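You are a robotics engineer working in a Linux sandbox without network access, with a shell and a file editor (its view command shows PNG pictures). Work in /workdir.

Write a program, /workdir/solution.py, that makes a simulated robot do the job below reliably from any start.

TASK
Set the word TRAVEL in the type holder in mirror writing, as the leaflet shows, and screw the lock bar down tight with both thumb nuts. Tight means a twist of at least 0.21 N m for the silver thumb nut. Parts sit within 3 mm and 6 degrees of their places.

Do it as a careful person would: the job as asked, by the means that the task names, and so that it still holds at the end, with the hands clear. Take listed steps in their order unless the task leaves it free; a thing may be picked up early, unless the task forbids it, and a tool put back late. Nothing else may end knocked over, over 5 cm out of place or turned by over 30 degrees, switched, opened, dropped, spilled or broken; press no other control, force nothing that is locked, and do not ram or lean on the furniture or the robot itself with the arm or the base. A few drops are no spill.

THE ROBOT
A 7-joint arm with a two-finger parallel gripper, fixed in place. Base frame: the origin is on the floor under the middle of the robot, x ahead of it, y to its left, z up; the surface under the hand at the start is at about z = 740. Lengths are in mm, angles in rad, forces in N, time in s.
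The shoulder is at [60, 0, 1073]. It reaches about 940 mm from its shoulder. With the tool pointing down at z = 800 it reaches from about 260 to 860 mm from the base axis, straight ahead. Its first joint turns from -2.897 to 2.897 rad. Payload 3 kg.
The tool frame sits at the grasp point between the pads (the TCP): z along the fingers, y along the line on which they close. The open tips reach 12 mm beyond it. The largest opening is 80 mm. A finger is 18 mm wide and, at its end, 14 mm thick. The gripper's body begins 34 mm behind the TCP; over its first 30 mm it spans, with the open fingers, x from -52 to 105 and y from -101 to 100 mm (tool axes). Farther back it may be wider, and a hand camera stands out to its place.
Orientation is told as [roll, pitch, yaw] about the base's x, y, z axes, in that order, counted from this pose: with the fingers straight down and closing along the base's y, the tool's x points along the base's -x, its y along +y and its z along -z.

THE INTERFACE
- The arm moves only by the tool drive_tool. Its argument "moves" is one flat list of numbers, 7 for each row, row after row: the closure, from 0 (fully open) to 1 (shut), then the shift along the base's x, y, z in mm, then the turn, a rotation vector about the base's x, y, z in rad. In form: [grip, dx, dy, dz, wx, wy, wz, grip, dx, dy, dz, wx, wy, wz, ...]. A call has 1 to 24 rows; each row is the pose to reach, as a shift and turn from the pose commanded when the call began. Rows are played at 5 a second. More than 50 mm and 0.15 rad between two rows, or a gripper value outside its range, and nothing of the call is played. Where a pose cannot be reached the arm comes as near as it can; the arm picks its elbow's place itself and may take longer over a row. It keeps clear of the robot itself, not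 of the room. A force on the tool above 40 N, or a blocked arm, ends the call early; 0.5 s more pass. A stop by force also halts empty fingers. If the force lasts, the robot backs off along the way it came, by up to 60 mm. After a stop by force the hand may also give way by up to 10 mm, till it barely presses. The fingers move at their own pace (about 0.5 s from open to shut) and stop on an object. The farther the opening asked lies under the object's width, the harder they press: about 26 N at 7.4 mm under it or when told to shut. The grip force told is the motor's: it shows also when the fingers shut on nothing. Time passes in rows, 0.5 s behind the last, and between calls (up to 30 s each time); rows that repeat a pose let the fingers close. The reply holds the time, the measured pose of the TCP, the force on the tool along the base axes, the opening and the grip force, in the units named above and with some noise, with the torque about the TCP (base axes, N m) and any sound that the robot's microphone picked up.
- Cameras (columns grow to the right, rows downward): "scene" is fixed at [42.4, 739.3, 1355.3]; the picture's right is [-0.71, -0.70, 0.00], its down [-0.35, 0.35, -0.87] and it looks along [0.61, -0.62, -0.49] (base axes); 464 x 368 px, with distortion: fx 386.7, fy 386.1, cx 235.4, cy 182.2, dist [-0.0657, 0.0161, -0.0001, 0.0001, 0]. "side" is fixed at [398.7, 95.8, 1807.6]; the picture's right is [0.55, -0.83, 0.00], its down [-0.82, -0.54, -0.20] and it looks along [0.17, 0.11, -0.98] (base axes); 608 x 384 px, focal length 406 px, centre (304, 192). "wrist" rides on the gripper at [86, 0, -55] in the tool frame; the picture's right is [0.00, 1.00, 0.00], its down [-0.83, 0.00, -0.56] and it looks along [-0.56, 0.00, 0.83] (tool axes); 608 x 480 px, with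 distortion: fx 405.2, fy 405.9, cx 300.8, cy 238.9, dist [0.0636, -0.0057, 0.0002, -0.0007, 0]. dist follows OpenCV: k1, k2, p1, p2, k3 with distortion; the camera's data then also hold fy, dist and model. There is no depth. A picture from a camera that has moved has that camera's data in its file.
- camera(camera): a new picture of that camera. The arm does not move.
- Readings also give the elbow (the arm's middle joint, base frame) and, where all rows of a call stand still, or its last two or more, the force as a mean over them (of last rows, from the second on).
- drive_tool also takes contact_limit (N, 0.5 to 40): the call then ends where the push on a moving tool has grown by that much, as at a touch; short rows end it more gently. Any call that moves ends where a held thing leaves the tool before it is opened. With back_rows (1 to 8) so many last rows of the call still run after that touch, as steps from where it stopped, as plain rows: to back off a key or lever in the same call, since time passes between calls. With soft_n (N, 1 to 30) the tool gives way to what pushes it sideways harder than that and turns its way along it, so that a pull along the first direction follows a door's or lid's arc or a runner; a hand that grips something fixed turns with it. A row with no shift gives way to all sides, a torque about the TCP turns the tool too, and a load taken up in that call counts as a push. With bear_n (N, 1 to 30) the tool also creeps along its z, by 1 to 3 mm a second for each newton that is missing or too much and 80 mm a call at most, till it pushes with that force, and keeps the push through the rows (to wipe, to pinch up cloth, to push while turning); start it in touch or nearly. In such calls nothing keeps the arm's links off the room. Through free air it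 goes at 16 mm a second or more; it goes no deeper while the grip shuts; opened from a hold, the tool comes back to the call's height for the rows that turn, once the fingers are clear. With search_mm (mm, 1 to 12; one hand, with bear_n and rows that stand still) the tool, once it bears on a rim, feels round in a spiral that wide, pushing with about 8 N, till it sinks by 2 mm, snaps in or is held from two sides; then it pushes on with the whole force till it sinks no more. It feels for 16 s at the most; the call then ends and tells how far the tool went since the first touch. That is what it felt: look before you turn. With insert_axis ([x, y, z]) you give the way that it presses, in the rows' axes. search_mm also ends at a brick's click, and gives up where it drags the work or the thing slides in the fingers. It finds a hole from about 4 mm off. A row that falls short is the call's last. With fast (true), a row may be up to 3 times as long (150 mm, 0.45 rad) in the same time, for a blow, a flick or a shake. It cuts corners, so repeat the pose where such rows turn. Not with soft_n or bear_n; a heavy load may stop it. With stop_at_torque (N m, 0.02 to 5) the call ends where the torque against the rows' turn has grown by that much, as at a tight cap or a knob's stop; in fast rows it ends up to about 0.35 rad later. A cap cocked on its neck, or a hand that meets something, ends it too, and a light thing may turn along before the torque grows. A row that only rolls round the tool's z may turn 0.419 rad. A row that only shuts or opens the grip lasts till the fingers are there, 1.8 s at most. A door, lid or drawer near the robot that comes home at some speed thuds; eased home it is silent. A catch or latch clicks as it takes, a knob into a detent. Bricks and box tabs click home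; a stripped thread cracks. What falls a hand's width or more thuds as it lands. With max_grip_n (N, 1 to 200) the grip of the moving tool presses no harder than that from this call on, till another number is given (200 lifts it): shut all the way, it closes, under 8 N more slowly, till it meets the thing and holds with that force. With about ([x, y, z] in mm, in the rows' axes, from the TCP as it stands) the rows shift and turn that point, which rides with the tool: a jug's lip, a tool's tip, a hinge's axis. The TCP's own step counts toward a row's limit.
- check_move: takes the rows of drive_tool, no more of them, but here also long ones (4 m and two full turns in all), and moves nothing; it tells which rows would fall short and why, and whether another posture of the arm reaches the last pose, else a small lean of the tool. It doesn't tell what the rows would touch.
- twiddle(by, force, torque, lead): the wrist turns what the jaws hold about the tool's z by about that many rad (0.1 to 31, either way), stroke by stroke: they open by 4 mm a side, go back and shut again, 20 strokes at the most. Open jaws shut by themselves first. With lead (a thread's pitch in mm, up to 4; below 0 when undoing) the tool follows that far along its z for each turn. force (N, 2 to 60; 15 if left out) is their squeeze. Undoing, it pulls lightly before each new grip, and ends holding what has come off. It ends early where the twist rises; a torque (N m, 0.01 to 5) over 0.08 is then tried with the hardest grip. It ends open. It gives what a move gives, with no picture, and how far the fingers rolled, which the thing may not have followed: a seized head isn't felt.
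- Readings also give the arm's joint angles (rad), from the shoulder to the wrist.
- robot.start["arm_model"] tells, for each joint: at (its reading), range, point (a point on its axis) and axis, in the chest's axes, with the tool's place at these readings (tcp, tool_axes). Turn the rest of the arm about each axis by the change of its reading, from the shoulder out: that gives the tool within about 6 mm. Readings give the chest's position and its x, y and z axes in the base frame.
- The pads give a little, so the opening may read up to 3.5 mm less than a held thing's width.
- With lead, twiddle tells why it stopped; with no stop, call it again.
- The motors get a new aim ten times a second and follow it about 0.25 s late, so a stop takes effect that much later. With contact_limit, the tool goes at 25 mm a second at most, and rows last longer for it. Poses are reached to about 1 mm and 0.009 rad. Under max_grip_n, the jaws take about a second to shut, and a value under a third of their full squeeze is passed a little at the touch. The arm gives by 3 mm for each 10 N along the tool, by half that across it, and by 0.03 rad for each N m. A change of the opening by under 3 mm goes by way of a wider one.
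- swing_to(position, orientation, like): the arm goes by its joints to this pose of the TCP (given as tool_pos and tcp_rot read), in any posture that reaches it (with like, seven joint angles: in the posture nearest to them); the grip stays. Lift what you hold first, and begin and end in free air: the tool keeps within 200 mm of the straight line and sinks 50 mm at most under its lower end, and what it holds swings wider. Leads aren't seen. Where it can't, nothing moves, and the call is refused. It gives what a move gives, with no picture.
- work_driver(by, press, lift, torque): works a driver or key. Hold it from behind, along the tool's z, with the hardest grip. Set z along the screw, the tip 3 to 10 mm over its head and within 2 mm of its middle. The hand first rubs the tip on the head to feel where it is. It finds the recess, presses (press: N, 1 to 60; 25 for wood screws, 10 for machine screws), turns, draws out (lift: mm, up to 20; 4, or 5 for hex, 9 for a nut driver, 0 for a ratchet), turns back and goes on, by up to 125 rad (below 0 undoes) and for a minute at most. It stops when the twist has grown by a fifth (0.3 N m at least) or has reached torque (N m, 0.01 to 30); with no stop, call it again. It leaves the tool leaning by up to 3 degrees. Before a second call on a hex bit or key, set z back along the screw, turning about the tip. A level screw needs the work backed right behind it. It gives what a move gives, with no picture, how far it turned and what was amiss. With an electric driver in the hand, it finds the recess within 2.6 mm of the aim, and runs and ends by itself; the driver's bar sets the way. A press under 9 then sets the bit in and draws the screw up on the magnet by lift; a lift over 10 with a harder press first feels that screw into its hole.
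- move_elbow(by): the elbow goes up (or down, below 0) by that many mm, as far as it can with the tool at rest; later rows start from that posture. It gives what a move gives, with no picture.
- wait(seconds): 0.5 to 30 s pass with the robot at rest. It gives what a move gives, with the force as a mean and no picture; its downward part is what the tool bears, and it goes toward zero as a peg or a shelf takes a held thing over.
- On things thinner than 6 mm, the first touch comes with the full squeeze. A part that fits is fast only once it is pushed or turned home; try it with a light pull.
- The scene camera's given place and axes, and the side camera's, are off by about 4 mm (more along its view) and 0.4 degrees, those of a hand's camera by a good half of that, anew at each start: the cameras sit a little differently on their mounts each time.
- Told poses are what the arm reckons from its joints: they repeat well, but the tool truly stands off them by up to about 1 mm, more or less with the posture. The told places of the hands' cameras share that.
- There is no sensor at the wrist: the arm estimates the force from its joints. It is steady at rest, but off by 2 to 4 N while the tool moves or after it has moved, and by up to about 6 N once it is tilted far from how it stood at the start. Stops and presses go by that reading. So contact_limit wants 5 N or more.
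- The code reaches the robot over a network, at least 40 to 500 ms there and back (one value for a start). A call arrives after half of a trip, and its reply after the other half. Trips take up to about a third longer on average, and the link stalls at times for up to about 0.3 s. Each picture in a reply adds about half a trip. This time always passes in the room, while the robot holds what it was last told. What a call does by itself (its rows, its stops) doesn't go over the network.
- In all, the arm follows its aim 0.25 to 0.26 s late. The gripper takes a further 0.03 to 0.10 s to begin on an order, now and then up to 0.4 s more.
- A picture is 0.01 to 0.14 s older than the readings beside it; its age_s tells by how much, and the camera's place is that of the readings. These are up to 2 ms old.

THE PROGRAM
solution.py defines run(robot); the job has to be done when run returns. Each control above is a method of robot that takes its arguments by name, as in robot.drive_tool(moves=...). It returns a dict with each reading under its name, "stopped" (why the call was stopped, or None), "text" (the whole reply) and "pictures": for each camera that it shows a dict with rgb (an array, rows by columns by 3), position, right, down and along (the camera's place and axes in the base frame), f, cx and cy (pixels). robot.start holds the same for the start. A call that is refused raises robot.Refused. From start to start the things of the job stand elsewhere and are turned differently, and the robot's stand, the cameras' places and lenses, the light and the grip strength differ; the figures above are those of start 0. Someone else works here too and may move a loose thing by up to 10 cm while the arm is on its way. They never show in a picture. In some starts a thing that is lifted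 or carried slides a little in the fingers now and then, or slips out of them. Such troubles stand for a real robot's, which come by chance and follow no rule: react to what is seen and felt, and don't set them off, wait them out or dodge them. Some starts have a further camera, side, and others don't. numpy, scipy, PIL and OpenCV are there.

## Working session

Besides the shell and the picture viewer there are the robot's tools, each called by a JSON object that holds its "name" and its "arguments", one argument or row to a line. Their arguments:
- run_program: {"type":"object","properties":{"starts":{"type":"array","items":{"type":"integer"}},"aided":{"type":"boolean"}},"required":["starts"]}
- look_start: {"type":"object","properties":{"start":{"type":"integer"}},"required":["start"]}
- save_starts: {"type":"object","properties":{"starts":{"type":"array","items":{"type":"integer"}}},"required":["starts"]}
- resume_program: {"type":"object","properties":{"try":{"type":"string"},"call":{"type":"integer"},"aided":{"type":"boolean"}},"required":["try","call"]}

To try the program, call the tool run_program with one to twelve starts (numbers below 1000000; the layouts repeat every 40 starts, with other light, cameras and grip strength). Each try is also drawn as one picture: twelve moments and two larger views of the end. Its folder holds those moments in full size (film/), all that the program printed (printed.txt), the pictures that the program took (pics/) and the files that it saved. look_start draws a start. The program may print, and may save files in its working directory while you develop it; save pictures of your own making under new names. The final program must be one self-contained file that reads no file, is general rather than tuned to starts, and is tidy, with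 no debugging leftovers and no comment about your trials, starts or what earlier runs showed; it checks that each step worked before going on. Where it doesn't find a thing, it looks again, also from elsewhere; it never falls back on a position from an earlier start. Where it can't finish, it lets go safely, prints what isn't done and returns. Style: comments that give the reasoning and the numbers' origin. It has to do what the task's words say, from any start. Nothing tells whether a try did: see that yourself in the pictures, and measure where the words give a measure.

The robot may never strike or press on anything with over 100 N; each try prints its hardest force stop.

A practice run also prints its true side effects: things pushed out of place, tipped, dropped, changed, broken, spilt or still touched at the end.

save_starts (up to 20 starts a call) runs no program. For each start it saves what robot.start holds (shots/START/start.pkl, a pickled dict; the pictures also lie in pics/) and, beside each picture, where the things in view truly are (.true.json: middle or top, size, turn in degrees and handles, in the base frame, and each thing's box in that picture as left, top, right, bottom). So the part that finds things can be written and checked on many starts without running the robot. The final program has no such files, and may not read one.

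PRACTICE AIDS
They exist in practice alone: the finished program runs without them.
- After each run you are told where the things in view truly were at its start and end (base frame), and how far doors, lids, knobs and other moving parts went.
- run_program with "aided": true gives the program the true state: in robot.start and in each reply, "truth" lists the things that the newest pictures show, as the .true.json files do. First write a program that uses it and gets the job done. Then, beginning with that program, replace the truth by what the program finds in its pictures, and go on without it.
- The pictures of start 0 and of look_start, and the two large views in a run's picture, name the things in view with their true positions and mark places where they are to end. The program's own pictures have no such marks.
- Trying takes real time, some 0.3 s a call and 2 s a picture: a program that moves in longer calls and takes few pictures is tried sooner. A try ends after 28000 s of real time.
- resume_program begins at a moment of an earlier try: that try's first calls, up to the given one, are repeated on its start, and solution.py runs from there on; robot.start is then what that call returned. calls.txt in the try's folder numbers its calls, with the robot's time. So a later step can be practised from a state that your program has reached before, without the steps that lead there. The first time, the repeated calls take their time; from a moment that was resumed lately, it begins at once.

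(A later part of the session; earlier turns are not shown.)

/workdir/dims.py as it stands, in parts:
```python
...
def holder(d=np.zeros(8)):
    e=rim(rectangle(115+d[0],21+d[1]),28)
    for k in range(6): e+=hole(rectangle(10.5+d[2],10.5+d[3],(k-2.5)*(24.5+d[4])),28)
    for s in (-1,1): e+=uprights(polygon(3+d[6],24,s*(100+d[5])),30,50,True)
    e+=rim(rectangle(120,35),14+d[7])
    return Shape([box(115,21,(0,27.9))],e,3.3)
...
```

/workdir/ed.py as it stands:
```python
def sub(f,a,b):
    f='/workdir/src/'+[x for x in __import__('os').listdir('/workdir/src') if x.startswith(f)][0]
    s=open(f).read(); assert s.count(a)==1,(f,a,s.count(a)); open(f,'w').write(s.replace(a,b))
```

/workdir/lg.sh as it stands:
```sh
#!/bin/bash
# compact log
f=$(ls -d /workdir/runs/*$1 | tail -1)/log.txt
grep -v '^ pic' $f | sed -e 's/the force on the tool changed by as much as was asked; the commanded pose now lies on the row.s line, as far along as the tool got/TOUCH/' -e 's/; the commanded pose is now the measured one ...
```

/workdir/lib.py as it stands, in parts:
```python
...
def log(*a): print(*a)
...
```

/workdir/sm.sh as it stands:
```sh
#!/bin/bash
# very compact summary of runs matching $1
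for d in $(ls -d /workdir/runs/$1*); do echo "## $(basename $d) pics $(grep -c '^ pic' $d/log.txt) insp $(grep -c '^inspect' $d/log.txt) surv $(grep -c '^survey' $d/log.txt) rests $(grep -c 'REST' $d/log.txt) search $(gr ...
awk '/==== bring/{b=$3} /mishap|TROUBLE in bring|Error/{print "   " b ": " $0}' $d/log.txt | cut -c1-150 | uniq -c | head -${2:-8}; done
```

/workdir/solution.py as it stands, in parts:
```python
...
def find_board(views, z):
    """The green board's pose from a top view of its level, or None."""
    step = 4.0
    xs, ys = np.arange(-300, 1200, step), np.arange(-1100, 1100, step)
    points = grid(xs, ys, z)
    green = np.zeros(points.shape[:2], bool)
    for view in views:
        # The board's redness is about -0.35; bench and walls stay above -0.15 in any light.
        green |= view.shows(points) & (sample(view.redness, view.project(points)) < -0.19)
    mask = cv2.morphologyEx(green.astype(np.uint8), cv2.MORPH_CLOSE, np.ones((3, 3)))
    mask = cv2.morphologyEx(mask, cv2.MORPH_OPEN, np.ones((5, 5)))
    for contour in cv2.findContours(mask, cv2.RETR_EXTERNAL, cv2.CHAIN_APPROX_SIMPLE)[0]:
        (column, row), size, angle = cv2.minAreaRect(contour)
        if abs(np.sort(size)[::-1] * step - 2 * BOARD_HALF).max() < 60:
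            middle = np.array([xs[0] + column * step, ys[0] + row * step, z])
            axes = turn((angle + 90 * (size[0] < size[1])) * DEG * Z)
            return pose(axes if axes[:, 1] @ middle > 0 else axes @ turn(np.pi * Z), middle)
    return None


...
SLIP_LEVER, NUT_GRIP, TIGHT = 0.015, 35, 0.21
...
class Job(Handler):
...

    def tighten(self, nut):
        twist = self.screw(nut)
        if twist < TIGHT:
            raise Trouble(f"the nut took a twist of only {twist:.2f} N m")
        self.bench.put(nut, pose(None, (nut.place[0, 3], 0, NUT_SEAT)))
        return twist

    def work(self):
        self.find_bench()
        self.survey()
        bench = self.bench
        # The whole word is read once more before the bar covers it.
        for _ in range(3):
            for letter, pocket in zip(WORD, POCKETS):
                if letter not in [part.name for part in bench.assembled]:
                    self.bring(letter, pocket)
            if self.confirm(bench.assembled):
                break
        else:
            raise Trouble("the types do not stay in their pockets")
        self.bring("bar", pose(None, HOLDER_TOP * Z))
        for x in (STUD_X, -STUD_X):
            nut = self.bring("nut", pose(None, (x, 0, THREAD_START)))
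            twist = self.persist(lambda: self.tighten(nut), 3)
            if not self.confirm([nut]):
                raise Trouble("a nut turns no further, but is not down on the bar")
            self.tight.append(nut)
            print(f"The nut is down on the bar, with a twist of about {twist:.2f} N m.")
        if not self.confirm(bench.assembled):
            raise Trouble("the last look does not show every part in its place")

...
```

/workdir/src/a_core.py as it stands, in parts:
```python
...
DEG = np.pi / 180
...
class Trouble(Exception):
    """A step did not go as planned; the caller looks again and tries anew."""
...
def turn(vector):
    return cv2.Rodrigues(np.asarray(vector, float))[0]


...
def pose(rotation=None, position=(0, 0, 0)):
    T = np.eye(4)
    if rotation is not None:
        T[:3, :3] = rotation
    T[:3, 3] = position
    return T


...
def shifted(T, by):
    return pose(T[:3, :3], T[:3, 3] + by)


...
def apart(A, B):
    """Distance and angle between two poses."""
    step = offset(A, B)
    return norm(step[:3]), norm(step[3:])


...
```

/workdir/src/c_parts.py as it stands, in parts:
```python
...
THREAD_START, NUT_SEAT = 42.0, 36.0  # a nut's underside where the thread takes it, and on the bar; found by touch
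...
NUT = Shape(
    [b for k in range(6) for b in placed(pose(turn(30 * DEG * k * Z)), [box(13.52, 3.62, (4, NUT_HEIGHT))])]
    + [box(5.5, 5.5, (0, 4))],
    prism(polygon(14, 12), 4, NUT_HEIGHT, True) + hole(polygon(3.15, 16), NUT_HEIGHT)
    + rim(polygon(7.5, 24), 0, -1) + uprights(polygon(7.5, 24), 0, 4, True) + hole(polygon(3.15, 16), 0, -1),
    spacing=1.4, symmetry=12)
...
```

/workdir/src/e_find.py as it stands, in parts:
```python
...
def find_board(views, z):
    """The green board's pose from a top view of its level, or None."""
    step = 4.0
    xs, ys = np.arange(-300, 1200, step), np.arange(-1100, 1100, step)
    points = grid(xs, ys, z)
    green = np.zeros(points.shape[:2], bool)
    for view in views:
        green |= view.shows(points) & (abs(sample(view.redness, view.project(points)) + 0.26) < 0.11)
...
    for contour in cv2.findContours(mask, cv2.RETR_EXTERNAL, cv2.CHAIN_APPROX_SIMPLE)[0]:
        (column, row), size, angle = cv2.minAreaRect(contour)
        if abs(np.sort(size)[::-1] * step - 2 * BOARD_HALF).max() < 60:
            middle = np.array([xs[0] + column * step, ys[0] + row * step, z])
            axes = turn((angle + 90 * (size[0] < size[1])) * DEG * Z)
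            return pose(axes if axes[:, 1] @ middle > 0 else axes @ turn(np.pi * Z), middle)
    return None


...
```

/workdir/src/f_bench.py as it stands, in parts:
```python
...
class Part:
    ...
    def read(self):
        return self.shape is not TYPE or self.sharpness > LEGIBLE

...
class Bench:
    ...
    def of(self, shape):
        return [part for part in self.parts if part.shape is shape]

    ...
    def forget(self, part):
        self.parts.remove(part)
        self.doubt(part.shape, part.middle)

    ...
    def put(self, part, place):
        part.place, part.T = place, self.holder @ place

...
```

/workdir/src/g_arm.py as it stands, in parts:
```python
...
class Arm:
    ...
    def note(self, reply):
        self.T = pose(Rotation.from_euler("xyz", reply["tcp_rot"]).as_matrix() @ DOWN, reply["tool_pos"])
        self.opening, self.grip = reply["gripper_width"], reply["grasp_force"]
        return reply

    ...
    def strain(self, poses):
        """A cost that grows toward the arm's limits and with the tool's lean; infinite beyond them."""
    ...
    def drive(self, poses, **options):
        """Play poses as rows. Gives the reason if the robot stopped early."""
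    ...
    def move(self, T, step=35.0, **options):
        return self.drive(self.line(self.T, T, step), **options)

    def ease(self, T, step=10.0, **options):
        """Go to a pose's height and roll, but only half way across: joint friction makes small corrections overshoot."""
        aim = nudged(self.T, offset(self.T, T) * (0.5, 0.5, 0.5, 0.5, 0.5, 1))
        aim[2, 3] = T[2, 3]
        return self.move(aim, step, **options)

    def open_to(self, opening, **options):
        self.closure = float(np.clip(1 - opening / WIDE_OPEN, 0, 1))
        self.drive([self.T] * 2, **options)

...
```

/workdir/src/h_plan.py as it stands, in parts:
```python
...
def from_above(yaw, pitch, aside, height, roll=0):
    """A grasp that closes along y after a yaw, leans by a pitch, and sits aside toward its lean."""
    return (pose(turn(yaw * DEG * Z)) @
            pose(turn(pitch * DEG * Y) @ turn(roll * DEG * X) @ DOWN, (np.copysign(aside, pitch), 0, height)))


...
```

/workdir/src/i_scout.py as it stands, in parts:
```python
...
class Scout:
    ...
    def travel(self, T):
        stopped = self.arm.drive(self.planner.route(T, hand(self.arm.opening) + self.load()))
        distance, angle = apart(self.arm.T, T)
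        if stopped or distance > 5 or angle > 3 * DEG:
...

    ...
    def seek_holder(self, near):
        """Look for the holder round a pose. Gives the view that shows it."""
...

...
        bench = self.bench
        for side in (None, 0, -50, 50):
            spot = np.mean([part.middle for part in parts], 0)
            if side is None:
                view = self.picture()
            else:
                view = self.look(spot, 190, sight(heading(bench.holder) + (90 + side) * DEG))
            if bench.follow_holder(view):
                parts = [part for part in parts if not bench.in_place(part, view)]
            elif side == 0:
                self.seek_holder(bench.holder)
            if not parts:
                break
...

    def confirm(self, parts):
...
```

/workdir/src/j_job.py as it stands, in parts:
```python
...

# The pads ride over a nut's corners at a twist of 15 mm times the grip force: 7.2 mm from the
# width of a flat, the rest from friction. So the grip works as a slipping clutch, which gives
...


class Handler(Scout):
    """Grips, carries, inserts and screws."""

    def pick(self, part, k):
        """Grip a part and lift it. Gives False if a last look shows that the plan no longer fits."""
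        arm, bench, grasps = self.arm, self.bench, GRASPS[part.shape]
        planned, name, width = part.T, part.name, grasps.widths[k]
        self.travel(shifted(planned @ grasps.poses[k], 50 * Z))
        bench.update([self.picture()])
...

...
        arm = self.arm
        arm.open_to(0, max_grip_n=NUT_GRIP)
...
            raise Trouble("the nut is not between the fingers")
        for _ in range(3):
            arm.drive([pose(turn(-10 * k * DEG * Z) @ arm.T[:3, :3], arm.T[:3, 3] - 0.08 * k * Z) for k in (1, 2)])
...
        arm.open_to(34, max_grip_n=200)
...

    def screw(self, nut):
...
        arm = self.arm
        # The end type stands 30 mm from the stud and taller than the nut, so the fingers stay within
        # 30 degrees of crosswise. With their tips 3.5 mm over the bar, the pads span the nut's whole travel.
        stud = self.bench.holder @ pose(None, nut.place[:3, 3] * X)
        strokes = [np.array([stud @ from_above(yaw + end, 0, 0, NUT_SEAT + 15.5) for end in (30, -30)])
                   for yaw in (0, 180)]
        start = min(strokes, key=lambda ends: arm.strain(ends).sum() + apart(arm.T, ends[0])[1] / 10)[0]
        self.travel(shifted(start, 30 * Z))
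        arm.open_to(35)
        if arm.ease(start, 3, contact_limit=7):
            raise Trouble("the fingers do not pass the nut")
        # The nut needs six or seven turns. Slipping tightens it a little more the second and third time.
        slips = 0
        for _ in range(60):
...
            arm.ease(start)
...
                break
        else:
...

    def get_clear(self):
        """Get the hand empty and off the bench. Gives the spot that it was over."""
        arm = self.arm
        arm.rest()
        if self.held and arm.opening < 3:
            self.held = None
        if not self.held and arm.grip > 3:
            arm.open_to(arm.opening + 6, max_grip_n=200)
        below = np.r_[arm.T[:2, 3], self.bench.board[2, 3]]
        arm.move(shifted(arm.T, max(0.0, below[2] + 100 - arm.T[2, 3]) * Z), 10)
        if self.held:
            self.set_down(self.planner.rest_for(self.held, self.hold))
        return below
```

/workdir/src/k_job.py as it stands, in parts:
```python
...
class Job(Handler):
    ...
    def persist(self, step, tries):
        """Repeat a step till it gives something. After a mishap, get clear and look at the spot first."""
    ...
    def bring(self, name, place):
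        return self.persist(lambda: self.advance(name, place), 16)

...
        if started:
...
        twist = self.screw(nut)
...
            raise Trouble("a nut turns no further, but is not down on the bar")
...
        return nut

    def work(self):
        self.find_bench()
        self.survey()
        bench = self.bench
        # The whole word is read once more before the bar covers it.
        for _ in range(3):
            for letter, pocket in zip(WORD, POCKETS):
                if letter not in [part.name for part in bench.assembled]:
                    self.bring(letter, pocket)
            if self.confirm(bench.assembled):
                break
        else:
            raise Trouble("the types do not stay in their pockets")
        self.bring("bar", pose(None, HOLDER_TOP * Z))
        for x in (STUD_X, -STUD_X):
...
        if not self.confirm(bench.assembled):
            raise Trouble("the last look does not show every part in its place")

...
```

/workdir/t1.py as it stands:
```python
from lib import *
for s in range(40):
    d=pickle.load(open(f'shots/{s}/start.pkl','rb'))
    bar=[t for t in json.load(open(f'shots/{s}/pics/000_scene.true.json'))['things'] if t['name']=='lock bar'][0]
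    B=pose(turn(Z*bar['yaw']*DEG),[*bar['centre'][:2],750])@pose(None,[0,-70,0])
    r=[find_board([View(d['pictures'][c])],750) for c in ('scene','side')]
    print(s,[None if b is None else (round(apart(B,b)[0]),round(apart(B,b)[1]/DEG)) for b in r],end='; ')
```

View /workdir/v/a.png

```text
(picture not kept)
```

```bash
cd /workdir && cat > q.py <<'E'
from ed import sub
sub('e_','''    mask = cv2.morphologyEx(green.astype(np.uint8), cv2.MORPH_CLOSE, np.ones((3, 3)))
    mask = cv2.morphologyEx(mask, cv2.MORPH_OPEN, np.ones((5, 5)))
''','''    # Bridge the grid lines, drop specks, and bridge the parts that stand on the board.
    mask = green.astype(np.uint8)
    for operation, size in ((cv2.MORPH_CLOSE, 3), (cv2.MORPH_OPEN, 5), (cv2.MORPH_CLOSE, 19)):
        mask = cv2.morphologyEx(mask, operation, np.ones((size, size)))
''')
s=open('src/j_job.py').read()
a=s.index('# The pads ride over'); b=s.index('class Handler')
s=s[:a]+'''# The pads ride over a nut's corners at a twist of 15 mm times the grip force: 7.2 mm from the
# width of a flat, the rest from friction. So the grip works as a slipping clutch, which gives
# 0.3 N m at 20 N. The cap keeps it to twice the 0.21 N m asked, which spares thread and holder.
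NUT_GRIP = 28
PROOF_TWISTS = (0.26, 0.22)  # what the nut must then bear; the second is for a weak grip


'''+s[b:]
a=s.index('    def screw('); b=s.index('    def get_clear')
s=s[:a]+'''    def stroke(self):
        """Turn the nut between the fingers by two flats and let go. Tells whether the pads slipped over it."""
        arm = self.arm
        arm.open_to(0, max_grip_n=NUT_GRIP)
        widths = [arm.opening]
        if not 22 < arm.opening < 30:
            raise Trouble("the nut is not between the fingers")
        for _ in range(3):
            arm.drive([pose(turn(-10 * k * DEG * Z) @ arm.T[:3, :3], arm.T[:3, 3] - 0.08 * k * Z) for k in (1, 2)])
            widths.append(arm.opening)
        log("  stroke", widths, arm.grip, arm.T[:3, 3])
        arm.open_to(34, max_grip_n=200)
        # While the nut follows, the opening stays the same or settles; only a passing corner widens it.
        return (widths - np.minimum.accumulate(widths)).max() > 0.35

    def screw(self, nut):
        """Run a nut down its stud till the pads slip over it. Gives the twist that it is then felt to bear."""
        arm = self.arm
        # The end type stands 30 mm from the stud and taller than the nut, so the fingers stay within
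        # 30 degrees of crosswise. With their tips 3.5 mm over the bar, the pads span the nut's whole travel.
        stud = self.bench.holder @ pose(None, nut.place[:3, 3] * X)
        strokes = [np.array([stud @ from_above(yaw + end, 0, 0, NUT_SEAT + 15.5) for end in (30, -30)])
                   for yaw in (0, 180)]
        start = min(strokes, key=lambda ends: arm.strain(ends).sum() + apart(arm.T, ends[0])[1] / 10)[0]
        self.travel(shifted(start, 30 * Z))
        arm.open_to(35)
        if arm.ease(start, 3, contact_limit=7):
            raise Trouble("the fingers do not pass the nut")
        # The nut needs six or seven turns. Slipping tightens it a little more the second and third time.
        slips = 0
        for _ in range(60):
            slips = slips + 1 if self.stroke() else max(slips - 1, 0)
            arm.ease(start)
            if slips == 3:
                break
        else:
            raise Trouble("the nut turns on and on")
        for twist in PROOF_TWISTS:
            stopped = arm.note(self.robot.twiddle(by=60 * DEG, force=NUT_GRIP, torque=twist))["stopped"]
            arm.open_to(36)
            if "torque asked" in (stopped or ""):
                arm.move(shifted(arm.T, 50 * Z), 10)
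                return twist
            arm.ease(start)
        raise Trouble("the fingers slip before the nut is tight")

'''+s[b:]
open('src/j_job.py','w').write(s)
sub('k_','''    def tighten(self, nut):
        twist = self.screw(nut)
        if twist < TIGHT:
            raise Trouble(f"the nut took a twist of only {twist:.2f} N m")
        self.bench.put(nut, pose(None, (nut.place[0, 3], 0, NUT_SEAT)))
        return twist
''','''    def fasten(self, x):
        """Put a nut on the stud at x, unless one is seen there, and screw it tight."""
        started = [nut for nut in self.bench.of(NUT) if nut.place is not None and nut.place[0, 3] == x]
        if started:
            self.seek_holder(self.bench.holder)
        nut = started[0] if started else self.bring("nut", pose(None, (x, 0, THREAD_START)))
        twist = self.screw(nut)
        self.bench.put(nut, pose(None, (x, 0, NUT_SEAT)))
        if self.unseen([nut]):
            raise Trouble("a nut turns no further, but is not down on the bar")
        print(f"A thumb nut is down on the bar and bears a twist of {twist:.2f} N m.")
        return nut
''')
sub('k_','''            nut = self.bring("nut", pose(None, (x, 0, THREAD_START)))
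            twist = self.persist(lambda: self.tighten(nut), 3)
            if not self.confirm([nut]):
                raise Trouble("a nut turns no further, but is not down on the bar")
            self.tight.append(nut)
            print(f"The nut is down on the bar, with a twist of about {twist:.2f} N m.")
''','''            self.tight.append(self.persist(lambda: self.fasten(x), 3))
''')
sub('i_','''    def confirm(self, parts):
        """Whether the parts are seen in their places, from here or else from elsewhere. The others are forgotten."""
''','''    def unseen(self, parts):
        """Those of the parts that are not seen in their places, neither from here nor from elsewhere."""
''')
sub('i_','''            if not parts:
                return True
        for part in parts:
            bench.forget(part)
        return False
''','''            if not parts:
                break
        return parts

    def confirm(self, parts):
        """Whether all the parts are seen in their places. The others are forgotten, to be looked for anew."""
        missed = self.unseen(parts)
        for part in missed:
            self.bench.forget(part)
        return not missed
''')
E
python3 q.py; python3 t1.py | tr ';' '\n' | grep -c None; ./build.sh dev
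```

```text
0
1937 solution.py
```

{"name": "run_program", "arguments": {
  "starts": [0,2,3,4,5,25],
  "aided": true
}}

```text
start 0: the program ran to its end; ended at 862 s after 484 calls; force stops 0; side effects: none; picture: runs/020_start0/film.png
truly, at the start (base frame, mm): brass letter v type middle [478.0, 125.0, 750.0], turned 176.0 degrees; brass letter e type middle [794.0, 444.0, 769.0], turned -8.0 degrees; brass letter t type middle [710.0, 503.0, 769.0], turned -132.0 degrees; brass letter a type middle [792.0, 250.0, 769.0], turned -177.0 degrees; brass letter l type middle [710.0, -46.0, 769.0], turned -63.0 degrees; brass letter r type middle [754.0, 71.0, 769.0], turned -175.0 degrees; lock bar middle [725.0, 220.0, 765.0], turned -90.0 degrees; silver thumb nut middle [716.0, 372.0, 757.0], turned 150.0 degrees; silver thumb nut middle [786.0, -2.0, 757.0], turned -173.0 degrees; pink t-shirt middle [438.0, -475.0, 763.0], its own corners (two of the hem, then the upper outer ends) [[494.0, -523.0, 775.0], [342.0, -525.0, 742.0], [424.0, -379.0, 741.0], [513.0, -506.0, 767.0]], the middle of its top edge [504.0, -520.0, 742.0], 25% lying open
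truly, at the end (base frame, mm): brass letter v type middle [615.0, 232.0, 783.0], turned -90.0 degrees; brass letter e type middle [615.0, 256.0, 783.0], turned -90.0 degrees; brass letter t type middle [615.0, 159.0, 783.0], turned -90.0 degrees; brass letter a type middle [615.0, 208.0, 783.0], turned -90.0 degrees; brass letter l type middle [615.0, 281.0, 783.0], turned -90.0 degrees; brass letter r type middle [615.0, 183.0, 783.0], turned -90.0 degrees; lock bar middle [551.0, 220.0, 753.0], turned -90.0 degrees; silver thumb nut middle [716.0, 372.0, 757.0], turned 150.0 degrees; silver thumb nut middle [786.0, -2.0, 757.0], turned -172.0 degrees; type holder middle [615.0, 220.0, 776.0], turned -90.0 degrees; green project board middle [655.0, 220.0, 751.0], turned -90.0 degrees; brass letter f type middle [655.0, 30.0, 769.0], turned -90.0 degrees; brass letter k type middle [585.0, 470.0, 769.0], turned -90.0 degrees; journal title leaflet middle [917.0, 186.0, 873.0], turned -90.0 degrees
Stopped, since there is no way to grip the bar. Not done: the lock bar, 2 of the thumb nuts.

start 2: the program ran to its end; ended at 1582 s after 594 calls; force stops 0; side effects: none; picture: runs/020_start2/film.png
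truly, at the start (base frame, mm): brass letter v type middle [697.0, 487.0, 750.0], turned 93.0 degrees; brass letter e type middle [822.0, 35.0, 769.0], turned -9.0 degrees; brass letter t type middle [787.0, 309.0, 769.0], turned -15.0 degrees; brass letter a type middle [542.0, -70.0, 759.0], turned -8.0 degrees; brass letter l type middle [863.0, -57.0, 758.0], turned -91.0 degrees; brass letter r type middle [841.0, -20.0, 769.0], turned -137.0 degrees; lock bar middle [775.0, 120.0, 765.0], turned -90.0 degrees; silver thumb nut middle [583.0, 66.0, 757.0], turned -98.0 degrees; silver thumb nut middle [633.0, -112.0, 757.0], turned 140.0 degrees; brass letter k type middle [635.0, 370.0, 769.0], turned -90.0 degrees; type holder middle [665.0, 120.0, 776.0], turned -90.0 degrees
truly, at the end (base frame, mm): brass letter v type middle [664.0, 132.0, 783.0], turned -90.0 degrees; brass letter e type middle [665.0, 156.0, 783.0], turned -90.0 degrees; brass letter t type middle [665.0, 59.0, 783.0], turned -90.0 degrees; brass letter a type middle [665.0, 107.0, 783.0], turned -90.0 degrees; brass letter l type middle [505.0, 361.0, 750.0], turned 30.0 degrees; brass letter r type middle [665.0, 83.0, 783.0], turned -90.0 degrees; lock bar middle [775.0, 120.0, 765.0], turned -90.0 degrees; silver thumb nut middle [583.0, 66.0, 757.0], turned -98.0 degrees; silver thumb nut middle [633.0, -112.0, 757.0], turned 140.0 degrees; brass letter k type middle [635.0, 370.0, 769.0], turned -90.0 degrees; type holder middle [665.0, 120.0, 776.0], turned -90.0 degrees; green project board middle [705.0, 120.0, 751.0], turned -90.0 degrees
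Stopped, since the part was never where it had been seen. Not done: type L, the lock bar, 2 of the thumb nuts.

start 3: the program ran to its end; ended at 1714 s after 903 calls; force stops 0; side effects: none; picture: runs/020_start3/film.png
truly, at the start (base frame, mm): brass letter v type middle [623.0, 313.0, 769.0], turned 151.0 degrees; brass letter e type middle [722.0, 324.0, 769.0], turned 58.0 degrees; brass letter t type middle [629.0, 260.0, 769.0], turned 14.0 degrees; brass letter a type middle [516.0, -3.0, 769.0], turned 95.0 degrees; brass letter l type middle [732.0, -163.0, 769.0], turned 121.0 degrees; brass letter r type middle [478.0, -94.0, 750.0], turned -31.0 degrees; lock bar middle [725.0, 70.0, 765.0], turned -90.0 degrees; silver thumb nut middle [505.0, 175.0, 749.0], turned 38.0 degrees; silver thumb nut middle [503.0, -223.0, 749.0], turned -20.0 degrees; brass letter f type middle [655.0, -120.0, 769.0], turned -90.0 degrees; type holder middle [615.0, 70.0, 776.0], turned -90.0 degrees; green project board middle [655.0, 70.0, 751.0], turned -90.0 degrees
truly, at the end (base frame, mm): brass letter v type middle [614.0, 83.0, 783.0], turned -90.0 degrees; brass letter e type middle [614.0, 106.0, 783.0], turned -90.0 degrees; brass letter t type middle [614.0, 9.0, 783.0], turned -90.0 degrees; brass letter a type middle [614.0, 57.0, 783.0], turned -90.0 degrees; brass letter l type middle [614.0, 131.0, 783.0], turned -90.0 degrees; brass letter r type middle [614.0, 33.0, 783.0], turned -90.0 degrees; lock bar middle [614.0, 70.0, 783.0], turned -90.0 degrees; silver thumb nut middle [614.0, -30.0, 793.0], turned -2.0 degrees; silver thumb nut middle [614.0, 170.0, 793.0], turned 58.0 degrees; type holder middle [614.0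, 70.0, 776.0], turned -90.0 degrees; green project board middle [655.0, 70.0, 751.0], turned -90.0 degrees; brass letter f type middle [655.0, -120.0, 769.0], turned -90.0 degrees; brass letter k type middle [585.0, 320.0, 769.0], turned -90.0 degrees; journal title leaflet middle [924.0, 69.0, 873.0], turned -93.0 degrees
A thumb nut is down on the bar and bears a twist of 0.26 N m.
A thumb nut is down on the bar and bears a twist of 0.22 N m.
TRAVEL is set, and both thumb nuts hold the lock bar down tight.

start 4: the program ran to its end; ended at 2573 s after 1384 calls; force stops 0; side effects: none; picture: runs/020_start4/film.png
truly, at the start (base frame, mm): brass letter v type middle [531.0, 205.0, 750.0], turned -20.0 degrees; brass letter e type middle [812.0, 288.0, 769.0], turned 138.0 degrees; brass letter t type middle [733.0, 105.0, 769.0], turned -177.0 degrees; brass letter a type middle [576.0, 99.0, 769.0], turned 112.0 degrees; brass letter l type middle [652.0, -361.0, 750.0], turned 89.0 degrees; brass letter r type middle [605.0, -309.0, 769.0], turned 61.0 degrees; lock bar middle [775.0, 20.0, 765.0], turned -90.0 degrees; silver thumb nut middle [558.0, 11.0, 752.0], turned 144.0 degrees; silver thumb nut middle [652.0, -283.0, 757.0], turned 9.0 degrees; type holder middle [665.0, 20.0, 776.0], turned -90.0 degrees; green project board middle [705.0, 20.0, 751.0], turned -90.0 degrees; brass letter f type middle [705.0, -170.0, 769.0], turned -90.0 degrees; brass letter k type middle [635.0, 270.0, 769.0], turned -90.0 degrees
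truly, at the end (base frame, mm): brass letter v type middle [665.0, 32.0, 783.0], turned -90.0 degrees; brass letter e type middle [666.0, 56.0, 783.0], turned -90.0 degrees; brass letter t type middle [665.0, -41.0, 783.0], turned -90.0 degrees; brass letter a type middle [665.0, 8.0, 783.0], turned -90.0 degrees; brass letter l type middle [665.0, 80.0, 783.0], turned -90.0 degrees; brass letter r type middle [665.0, -18.0, 783.0], turned -91.0 degrees; lock bar middle [665.0, 19.0, 783.0], turned 90.0 degrees; silver thumb nut middle [517.0, 13.0, 747.0], turned 31.0 degrees; silver thumb nut middle [664.0, -81.0, 793.0], turned -144.0 degrees; type holder middle [665.0, 19.0, 776.0], turned -90.0 degrees; green project board middle [706.0, 20.0, 751.0], turned -90.0 degrees; brass letter f type middle [706.0, -170.0, 769.0], turned -90.0 degrees; brass letter k type middle [636.0, 270.0, 769.0], turned -90.0 degrees
A thumb nut is down on the bar and bears a twist of 0.26 N m.
Stopped, since there is no way to grip the nut. Not done: 1 of the thumb nuts.

start 5: the program ran to its end; ended at 2028 s after 1146 calls; force stops 0; side effects: none; picture: runs/020_start5/film.png
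truly, at the start (base frame, mm): brass letter v type middle [814.0, 350.0, 758.0], turned 90.0 degrees; brass letter e type middle [605.0, 455.0, 769.0], turned 176.0 degrees; brass letter t type middle [709.0, 481.0, 769.0], turned 96.0 degrees; brass letter a type middle [497.0, -44.0, 759.0], turned -33.0 degrees; brass letter l type middle [529.0, -121.0, 769.0], turned -127.0 degrees; brass letter r type middle [475.0, 110.0, 750.0], turned -10.0 degrees; lock bar middle [725.0, 170.0, 765.0], turned -90.0 degrees; silver thumb nut middle [503.0, 279.0, 749.0], turned -116.0 degrees; silver thumb nut middle [790.0, 174.0, 757.0], turned -20.0 degrees
truly, at the end (base frame, mm): brass letter v type middle [613.0, 182.0, 783.0], turned -92.0 degrees; brass letter e type middle [614.0, 206.0, 783.0], turned -92.0 degrees; brass letter t type middle [611.0, 108.0, 783.0], turned -91.0 degrees; brass letter a type middle [612.0, 157.0, 783.0], turned -92.0 degrees; brass letter l type middle [614.0, 231.0, 783.0], turned -92.0 degrees; brass letter r type middle [612.0, 133.0, 783.0], turned -91.0 degrees; lock bar middle [613.0, 169.0, 783.0], turned -91.0 degrees; silver thumb nut middle [615.0, 270.0, 793.0], turned 10.0 degrees; silver thumb nut middle [610.0, 70.0, 793.0], turned -152.0 degrees; type holder middle [613.0, 170.0, 776.0], turned -92.0 degrees; green project board middle [656.0, 170.0, 751.0], turned -90.0 degrees; brass letter k type middle [586.0, 420.0, 769.0], turned -90.0 degrees; brass letter f type middle [656.0, -20.0, 769.0], turned -90.0 degrees; journal title leaflet middle [920.0, 170.0, 873.0], turned -90.0 degrees
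A thumb nut is down on the bar and bears a twist of 0.26 N m.
A thumb nut is down on the bar and bears a twist of 0.22 N m.
TRAVEL is set, and both thumb nuts hold the lock bar down tight.

start 25: the program ran to its end; ended at 1496 s after 922 calls; force stops 0; side effects: none; picture: runs/020_start25/film.png
truly, at the start (base frame, mm): brass letter v type middle [583.0, 517.0, 769.0], turned 24.0 degrees; brass letter e type middle [361.0, 602.0, 769.0], turned -135.0 degrees; brass letter t type middle [474.0, 722.0, 769.0], turned 68.0 degrees; brass letter a type middle [486.0, 433.0, 769.0], turned 24.0 degrees; brass letter l type middle [573.0, 323.0, 769.0], turned 106.0 degrees; brass letter r type middle [576.0, 217.0, 750.0], turned 132.0 degrees; lock bar middle [569.0, 597.0, 765.0], turned -45.0 degrees; silver thumb nut middle [267.0, 591.0, 751.0], turned 13.0 degrees; silver thumb nut middle [773.0, 357.0, 757.0], turned 88.0 degrees; type holder middle [491.0, 520.0, 776.0], turned -45.0 degrees; brass letter k type middle [293.0, 675.0, 769.0], turned -45.0 degrees
truly, at the end (base frame, mm): brass letter v type middle [483.0, 527.0, 783.0], turned -45.0 degrees; brass letter e type middle [465.0, 545.0, 783.0], turned -45.0 degrees; brass letter t type middle [534.0, 476.0, 783.0], turned -45.0 degrees; brass letter a type middle [500.0, 510.0, 783.0], turned -45.0 degrees; brass letter l type middle [448.0, 562.0, 783.0], turned -45.0 degrees; brass letter r type middle [517.0, 493.0, 783.0], turned -45.0 degrees; lock bar middle [491.0, 519.0, 783.0], turned -45.0 degrees; silver thumb nut middle [562.0, 448.0, 793.0], turned 145.0 degrees; silver thumb nut middle [420.0, 589.0, 793.0], turned 114.0 degrees; type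 holder middle [491.0, 519.0, 776.0], turned -45.0 degrees; green project board middle [520.0, 549.0, 751.0], turned -45.0 degrees; brass letter f type middle [655.0, 414.0, 769.0], turned -45.0 degrees; brass letter k type middle [294.0, 676.0, 769.0], turned -45.0 degrees; journal title leaflet middle [758.0, 682.0, 873.0], turned -44.0 degrees
A thumb nut is down on the bar and bears a twist of 0.26 N m.
A thumb nut is down on the bar and bears a twist of 0.26 N m.
TRAVEL is set, and both thumb nuts hold the lock bar down tight.
```

```bash
cd /workdir; ./sm.sh 020 10; ./lg.sh 020_start0 220 | sed -n '/bring bar/,$p' | head -30
```

```text
## 020_start0 pics 102 insp 13 surv 1 rests 4 search 2 strokes 0 cpu 78.36
      1    V: mishap: the hand did not get there (stopped in row 1: the held thing left the tool; the commanded pose is now the measured one)
      1    bar: mishap: the bar slipped out of the fingers
     15    bar: mishap: there is no way to grip the bar
      1    bar: TROUBLE in bring there is no way to grip the bar
## 020_start2 pics 131 insp 38 surv 1 rests 20 search 2 strokes 0 cpu 181.4
      1    L: TROUBLE in bring the part was never where it had been seen
## 020_start25 pics 84 insp 9 surv 2 rests 4 search 1 strokes 82 cpu 65.11
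      1    A: mishap: the hand did not get there (stopped in row 1: the held thing left the tool; the commanded pose is now the measured one)
## 020_start3 pics 83 insp 11 surv 1 rests 4 search 3 strokes 82 cpu 73.17
## 020_start4 pics 282 insp 62 surv 2 rests 5 search 1 strokes 41 cpu 380.7
      1    T: mishap: the hand did not get there (stopped in row 24: the held thing left the tool; the commanded pose is now the measured one)
      1    A: mishap: the hand did not get there (stopped in row 2: the held thing left the tool; the commanded pose is now the measured one)
      1    nut: mishap: the hand did not get there (stopped in row 3: the held thing left the tool; the commanded pose is now the measured one)
     15    nut: mishap: there is no way to grip the nut
      1    nut: TROUBLE in bring there is no way to grip the nut
     17    nut: mishap: there is no way to grip the nut
      1    nut: TROUBLE in bring there is no way to grip the nut
     17    nut: mishap: there is no way to grip the nut
      1    nut: TROUBLE in bring there is no way to grip the nut
      1    nut: mishap: there is no way to grip the nut
## 020_start5 pics 143 insp 33 surv 1 rests 16 search 3 strokes 84 cpu 190.0
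      1    R: mishap: the grip on type R failed
==== bring bar
plan 0.1s bar@[725.4 220.7 764.2] t0 y90 s0.0 k 174 final at [ 0. 0. 10.5] lean 0->0 cost 2.3 [620.298 0.729 -1.25 ]
 update [66] 0.1s ['bar@[725.5 220.6 764.4] t0 y90 s0.0'] [] doubts []
mishap: the bar slipped out of the fingers
 update [68, 69] 0.9s ['+bar@[551.8 220.3 752.1] t0 y90 s0.0'] [] doubts []
plan NONE bar@[551.8 220.3 752.1] t0 y90 s0.0
mishap: there is no way to grip the bar
 update [70, 71] 0.6s ['bar@[551.9 220.1 751.9] t0 y90 s0.0', '+None@[654.7 30. 768.5] t0 y-3 s0.0'] ['-F@[655.6 30.9 768.6] t0 y-88 s1.8'] doubts []
plan NONE bar@[551.9 220.1 751.9] t0 y90 s0.0
mishap: there is no way to grip the bar
 update [72, 73] 0.3s ['bar@[552. 219.9 752.3] t0 y90 s0.0'] [] doubts []
plan NONE bar@[552. 219.9 752.3] t0 y90 s0.0
mishap: there is no way to grip the bar
 update [74, 75] 0.2s ['bar@[551.8 219.9 752.2] t0 y90 s0.0'] [] doubts []
plan NONE bar@[551.8 219.9 752.2] t0 y90 s0.0
mishap: there is no way to grip the bar
 update [76, 77] 0.3s ['bar@[551.7 219.9 752.4] t0 y90 s0.0'] [] doubts []
plan NONE bar@[551.7 219.9 752.4] t0 y90 s0.0
mishap: there is no way to grip the bar
 update [78, 79] 0.1s ['bar@[552. 219.8 752.5] t0 y90 s0.0'] [] doubts []
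plan NONE bar@[552. 219.8 752.5] t0 y90 s0.0
mishap: there is no way to grip the bar
 update [80, 81] 0.1s ['bar@[552.1 219.9 752.4] t0 y90 s0.0'] [] doubts []
plan NONE bar@[552.1 219.9 752.4] t0 y90 s0.0
mishap: there is no way to grip the bar
 update [82, 83] 0.0s [] [] doubts []
inspect
 update [84, 85] 0.2s ['bar@[551.8 220.4 752.1] t0 y90 s0.0'] [] doubts []
plan NONE bar@[551.8 220.4 752.1] t0 y90 s0.0
mishap: there is no way to grip the bar
```

```bash
cd /workdir && ./lg.sh 020_start2 200 | sed -n '/bring V/,$p' | grep -E '^(plan|====|hold )' | cut -c1-150; echo;  ./lg.sh 020_start5 200 | sed -n '/bring R/,/bring E/p' | grep -E '^(plan|====|hold |mish)' | cut -c1-150
```

```text
==== bring V
plan 6.7s V@[696.2 487.1 749.5] t90 y178 s0.9 k 531 REST [513. 345. 761.] t110 at [ 7. -0. 9.] lean 15->5 cost 1.3 [690.662 0.781 -1.078]
hold [-0.138 0.069 -0.62 -0. 0.001 0.001] 0.79 opening 19.8
plan 6.6s V@[504.5 358.9 749.4] t90 y-169 s1.9 k 596 REST [526. 257. 742.] t11 at [10. -0. 31.5] lean 45->34 cost 1.3 [551.159 0.84 -1.089]
hold [ 0.757 1.031 0.627 -0. -0.001 0. ] 0.95 opening 15.8
plan 0.1s V@[525.8 257.1 759. ] t0 y-60 s2.1 k 635 final at [ 0. 0. 31.5] lean 0->0 cost 0.1 [454.034 0.372 -1.588]
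hold [ 0.862 0.805 -0.183 0. 0. -0. ] 0.8 opening 15.8
==== bring E
plan 0.0s E@[821.4 35.3 768.7] t0 y-10 s3.1 k 642 final at [ 0. 0. 31.5] lean 8->8 cost 0.1 [655.855 0.7 -2.91 ]
hold [ 0.011 0.878 1.016 -0.001 0. 0.001] 0.85 opening 15.8
==== bring L
plan 10.7s None@[862.1 -56.7 757.4] t60 y1 s0.0 k 43 REST [513. 344. 751.] t93 at [-10. 0. 31.5] lean 22->10 cost 0.7 [665.566 0.404 -0.091]
hold [-1.713 0.517 0.336 0.003 0.001 -0. ] 0.82 opening 14.6
plan 6.0s L@[503.8 361.1 749.3] t94 y31 s1.7 k 341 REST [526. 257. 742.] t11 at [ -0. -10. 31.5] lean 49->34 cost 1.9 [558.009 0.881 -1.08 ]
plan 5.7s L@[503.8 361.1 749.3] t95 y31 s1.8 k 341 REST [526. 257. 742.] t11 at [ -0. -10. 31.5] lean 50->34 cost 2.0 [558.288 0.883 -1.079]
plan 4.7s L@[503.9 360.8 749.4] t95 y31 s1.7 k 341 REST [526. 257. 742.] t11 at [ -0. -10. 31.5] lean 50->34 cost 2.5 [558.188 0.883 -1.075]
plan 4.8s L@[503.9 360.9 749.2] t95 y31 s1.8 k 341 REST [526. 257. 742.] t11 at [ -0. -10. 31.5] lean 50->34 cost 2.6 [558.908 0.887 -1.078]
plan 5.8s L@[504. 360.8 749.1] t95 y31 s1.8 k 341 REST [526. 257. 742.] t11 at [ -0. -10. 31.5] lean 50->34 cost 2.2 [558.617 0.885 -1.079]
plan 4.7s L@[503.9 360.9 749.2] t95 y31 s1.8 k 341 REST [526. 257. 742.] t11 at [ -0. -10. 31.5] lean 50->34 cost 2.3 [558.432 0.884 -1.077]
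plan 5.9s L@[503.9 361. 749.2] t95 y31 s1.8 k 341 REST [526. 257. 742.] t11 at [ -0. -10. 31.5] lean 50->34 cost 2.6 [559.154 0.889 -1.073]
plan 5.5s L@[504. 360.6 748.9] t95 y31 s1.8 k 334 REST [ 522. -183. 742.] t11 at [ -0. -10. 31.5] lean 42->42 cost 1.6 [546.031 0.796 -1.11 ]
plan 5.6s L@[504. 360.8 749.1] t95 y31 s1.7 k 334 REST [ 522. -183. 742.] t11 at [ -0. -10. 31.5] lean 43->42 cost 1.6 [546.854 0.802 -1.1 ]
plan 5.8s L@[503.9 360.7 749.1] t95 y31 s1.8 k 341 REST [526. 257. 742.] t11 at [ -0. -10. 31.5] lean 50->34 cost 2.8 [558.202 0.883 -1.077]
plan 4.5s L@[503.7 360.8 749.2] t94 y31 s1.8 k 341 REST [526. 257. 742.] t11 at [ -0. -10. 31.5] lean 49->34 cost 1.9 [556.513 0.872 -1.08 ]
plan 4.4s L@[504. 360.7 749. ] t95 y31 s1.7 k 341 REST [526. 257. 742.] t11 at [ -0. -10. 31.5] lean 50->34 cost 2.7 [558.648 0.885 -1.075]
plan 4.8s L@[503.9 360.9 749.2] t95 y31 s1.8 k 341 REST [526. 257. 742.] t11 at [ -0. -10. 31.5] lean 50->34 cost 2.1 [558.2 0.883 -1.08 ]
plan 4.9s L@[503.9 361. 749.3] t95 y31 s1.8 k 341 REST [526. 257. 742.] t11 at [ -0. -10. 31.5] lean 50->34 cost 2.4 [558.624 0.886 -1.076]
plan 5.1s L@[503.9 361. 749.3] t95 y31 s1.8 k 341 REST [526. 257. 742.] t11 at [ -0. -10. 31.5] lean 50->34 cost 2.1 [557.831 0.88 -1.077]

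==== bring R
plan 6.0s R@[475.2 109.9 748.7] t92 y-16 s0.9 k 746 REST [473. 401. 761.] t110 at [-7. 0. 9.] lean 13->5 cost 0.9 [405.974 0.484 0.372]
hold [ 0.341 -0.332 0.012 -0.001 0. 0. ] 0.87 opening 19.5
plan 6.5s R@[460.7 407.8 749.1] t92 y-33 s1.8 k 86 REST [ 648. -134. 751.] t11 at [-10. 0. 31.5] lean 47->34 cost 1.4 [494.273 0.432 -1.321]
plan 7.9s None@[814.5 349.9 756.3] t58 y91 s0.0 k 799 REST [ 632. -121. 761.] t95 at [ 0. 10. 31.5] lean 32->5 cost 1.9 [679.958 0.321 0.599]
hold [-0.294 0.081 -0.746 0.002 0. -0. ] 0.66 opening 18.8
plan 6.7s R@[460.6 408. 749.1] t92 y-32 s1.8 k 86 REST [552. 350. 751.] t11 at [-10. 0. 31.5] lean 47->34 cost 1.4 [494.369 0.433 -1.319]
plan 6.4s R@[460.9 408.1 749.1] t92 y-32 s1.8 k 86 REST [552. 350. 751.] t11 at [-10. 0. 31.5] lean 47->34 cost 1.4 [494.385 0.431 -1.322]
plan 6.6s R@[460.9 407.9 748.9] t92 y-31 s1.9 k 86 REST [552. 350. 751.] t11 at [-10. 0. 31.5] lean 47->34 cost 1.5 [494.105 0.429 -1.321]
plan 6.7s R@[460.8 408.1 749.1] t92 y-32 s1.9 k 86 REST [552. 350. 751.] t11 at [-10. 0. 31.5] lean 47->34 cost 1.4 [494.03 0.429 -1.324]
plan 6.7s R@[461. 407.8 749. ] t92 y-31 s1.8 k 86 REST [552. 350. 751.] t11 at [-10. 0. 31.5] lean 47->34 cost 1.5 [494.41 0.431 -1.319]
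plan 6.8s R@[460.8 408. 749.2] t92 y-33 s1.9 k 86 REST [552. 350. 751.] t11 at [-10. 0. 31.5] lean 47->34 cost 1.4 [494.226 0.431 -1.322]
plan 6.9s R@[460.9 408. 748.8] t92 y-33 s1.9 k 86 REST [552. 350. 751.] t11 at [-10. 0. 31.5] lean 47->34 cost 1.5 [494.328 0.43 -1.322]
plan 6.9s R@[460.7 407.9 749.1] t92 y-32 s1.9 k 86 REST [552. 350. 751.] t11 at [-10. 0. 31.5] lean 47->34 cost 1.4 [493.521 0.426 -1.326]
plan 6.9s R@[460.8 408. 749.1] t92 y-33 s1.9 k 86 REST [552. 350. 751.] t11 at [-10. 0. 31.5] lean 47->34 cost 1.4 [494.16 0.43 -1.323]
mishap: the grip on type R failed
plan 6.4s R@[461.7 407.5 748.9] t92 y-32 s1.9 k 694 REST [461. 408. 741.] t11 at [-10. 0. 31.5] lean 32->49 cost 1.2 [484.78 0.347 1.657]
hold [-0.08 -0.301 1.868 0.002 0.124 -0.001] 0.97 opening 15.5
plan 0.0s R@[465.6 405.5 758.3] t0 y150 s2.1 k 635 final at [ 0. 0. 31.5] lean 0->0 cost 0.1 [494.788 0.447 1.305]
hold [ 0.704 -0.055 0.475 -0.001 -0.001 0.001] 0.89 opening 15.8
==== bring A
plan 0.0s A@[497.4 -44.7 758.6] t0 y-33 s2.3 k 628 final at [ 0. 0. 31.5] lean 8->7 cost 0.1 [386.391 0.389 -2.706]
hold [-0.265 -0.315 -0.111 -0. -0.001 0. ] 0.84 opening 15.8
==== bring V
plan 5.2s V@[ 647.9 -130.1 758.2] t96 y61 s1.7 k 439 REST [458. 414. 741.] t11 at [ 0. 10. 31.5] lean 36->49 cost 1.8 [664.788 1.476 -2.89 ]
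hold [ 6.085 -0.798 -1.984 0.001 0.159 -0. ] 0.91 opening 18.8
plan 0.0s V@[457.9 421.2 758.4] t0 y-1 s2.1 k 635 final at [ 0. 0. 31.5] lean 0->0 cost 0.1 [500.587 0.458 -2.316]
hold [ 0.652 -0.656 -0.589 0. 0. -0. ] 0.8 opening 15.8
==== bring E
```

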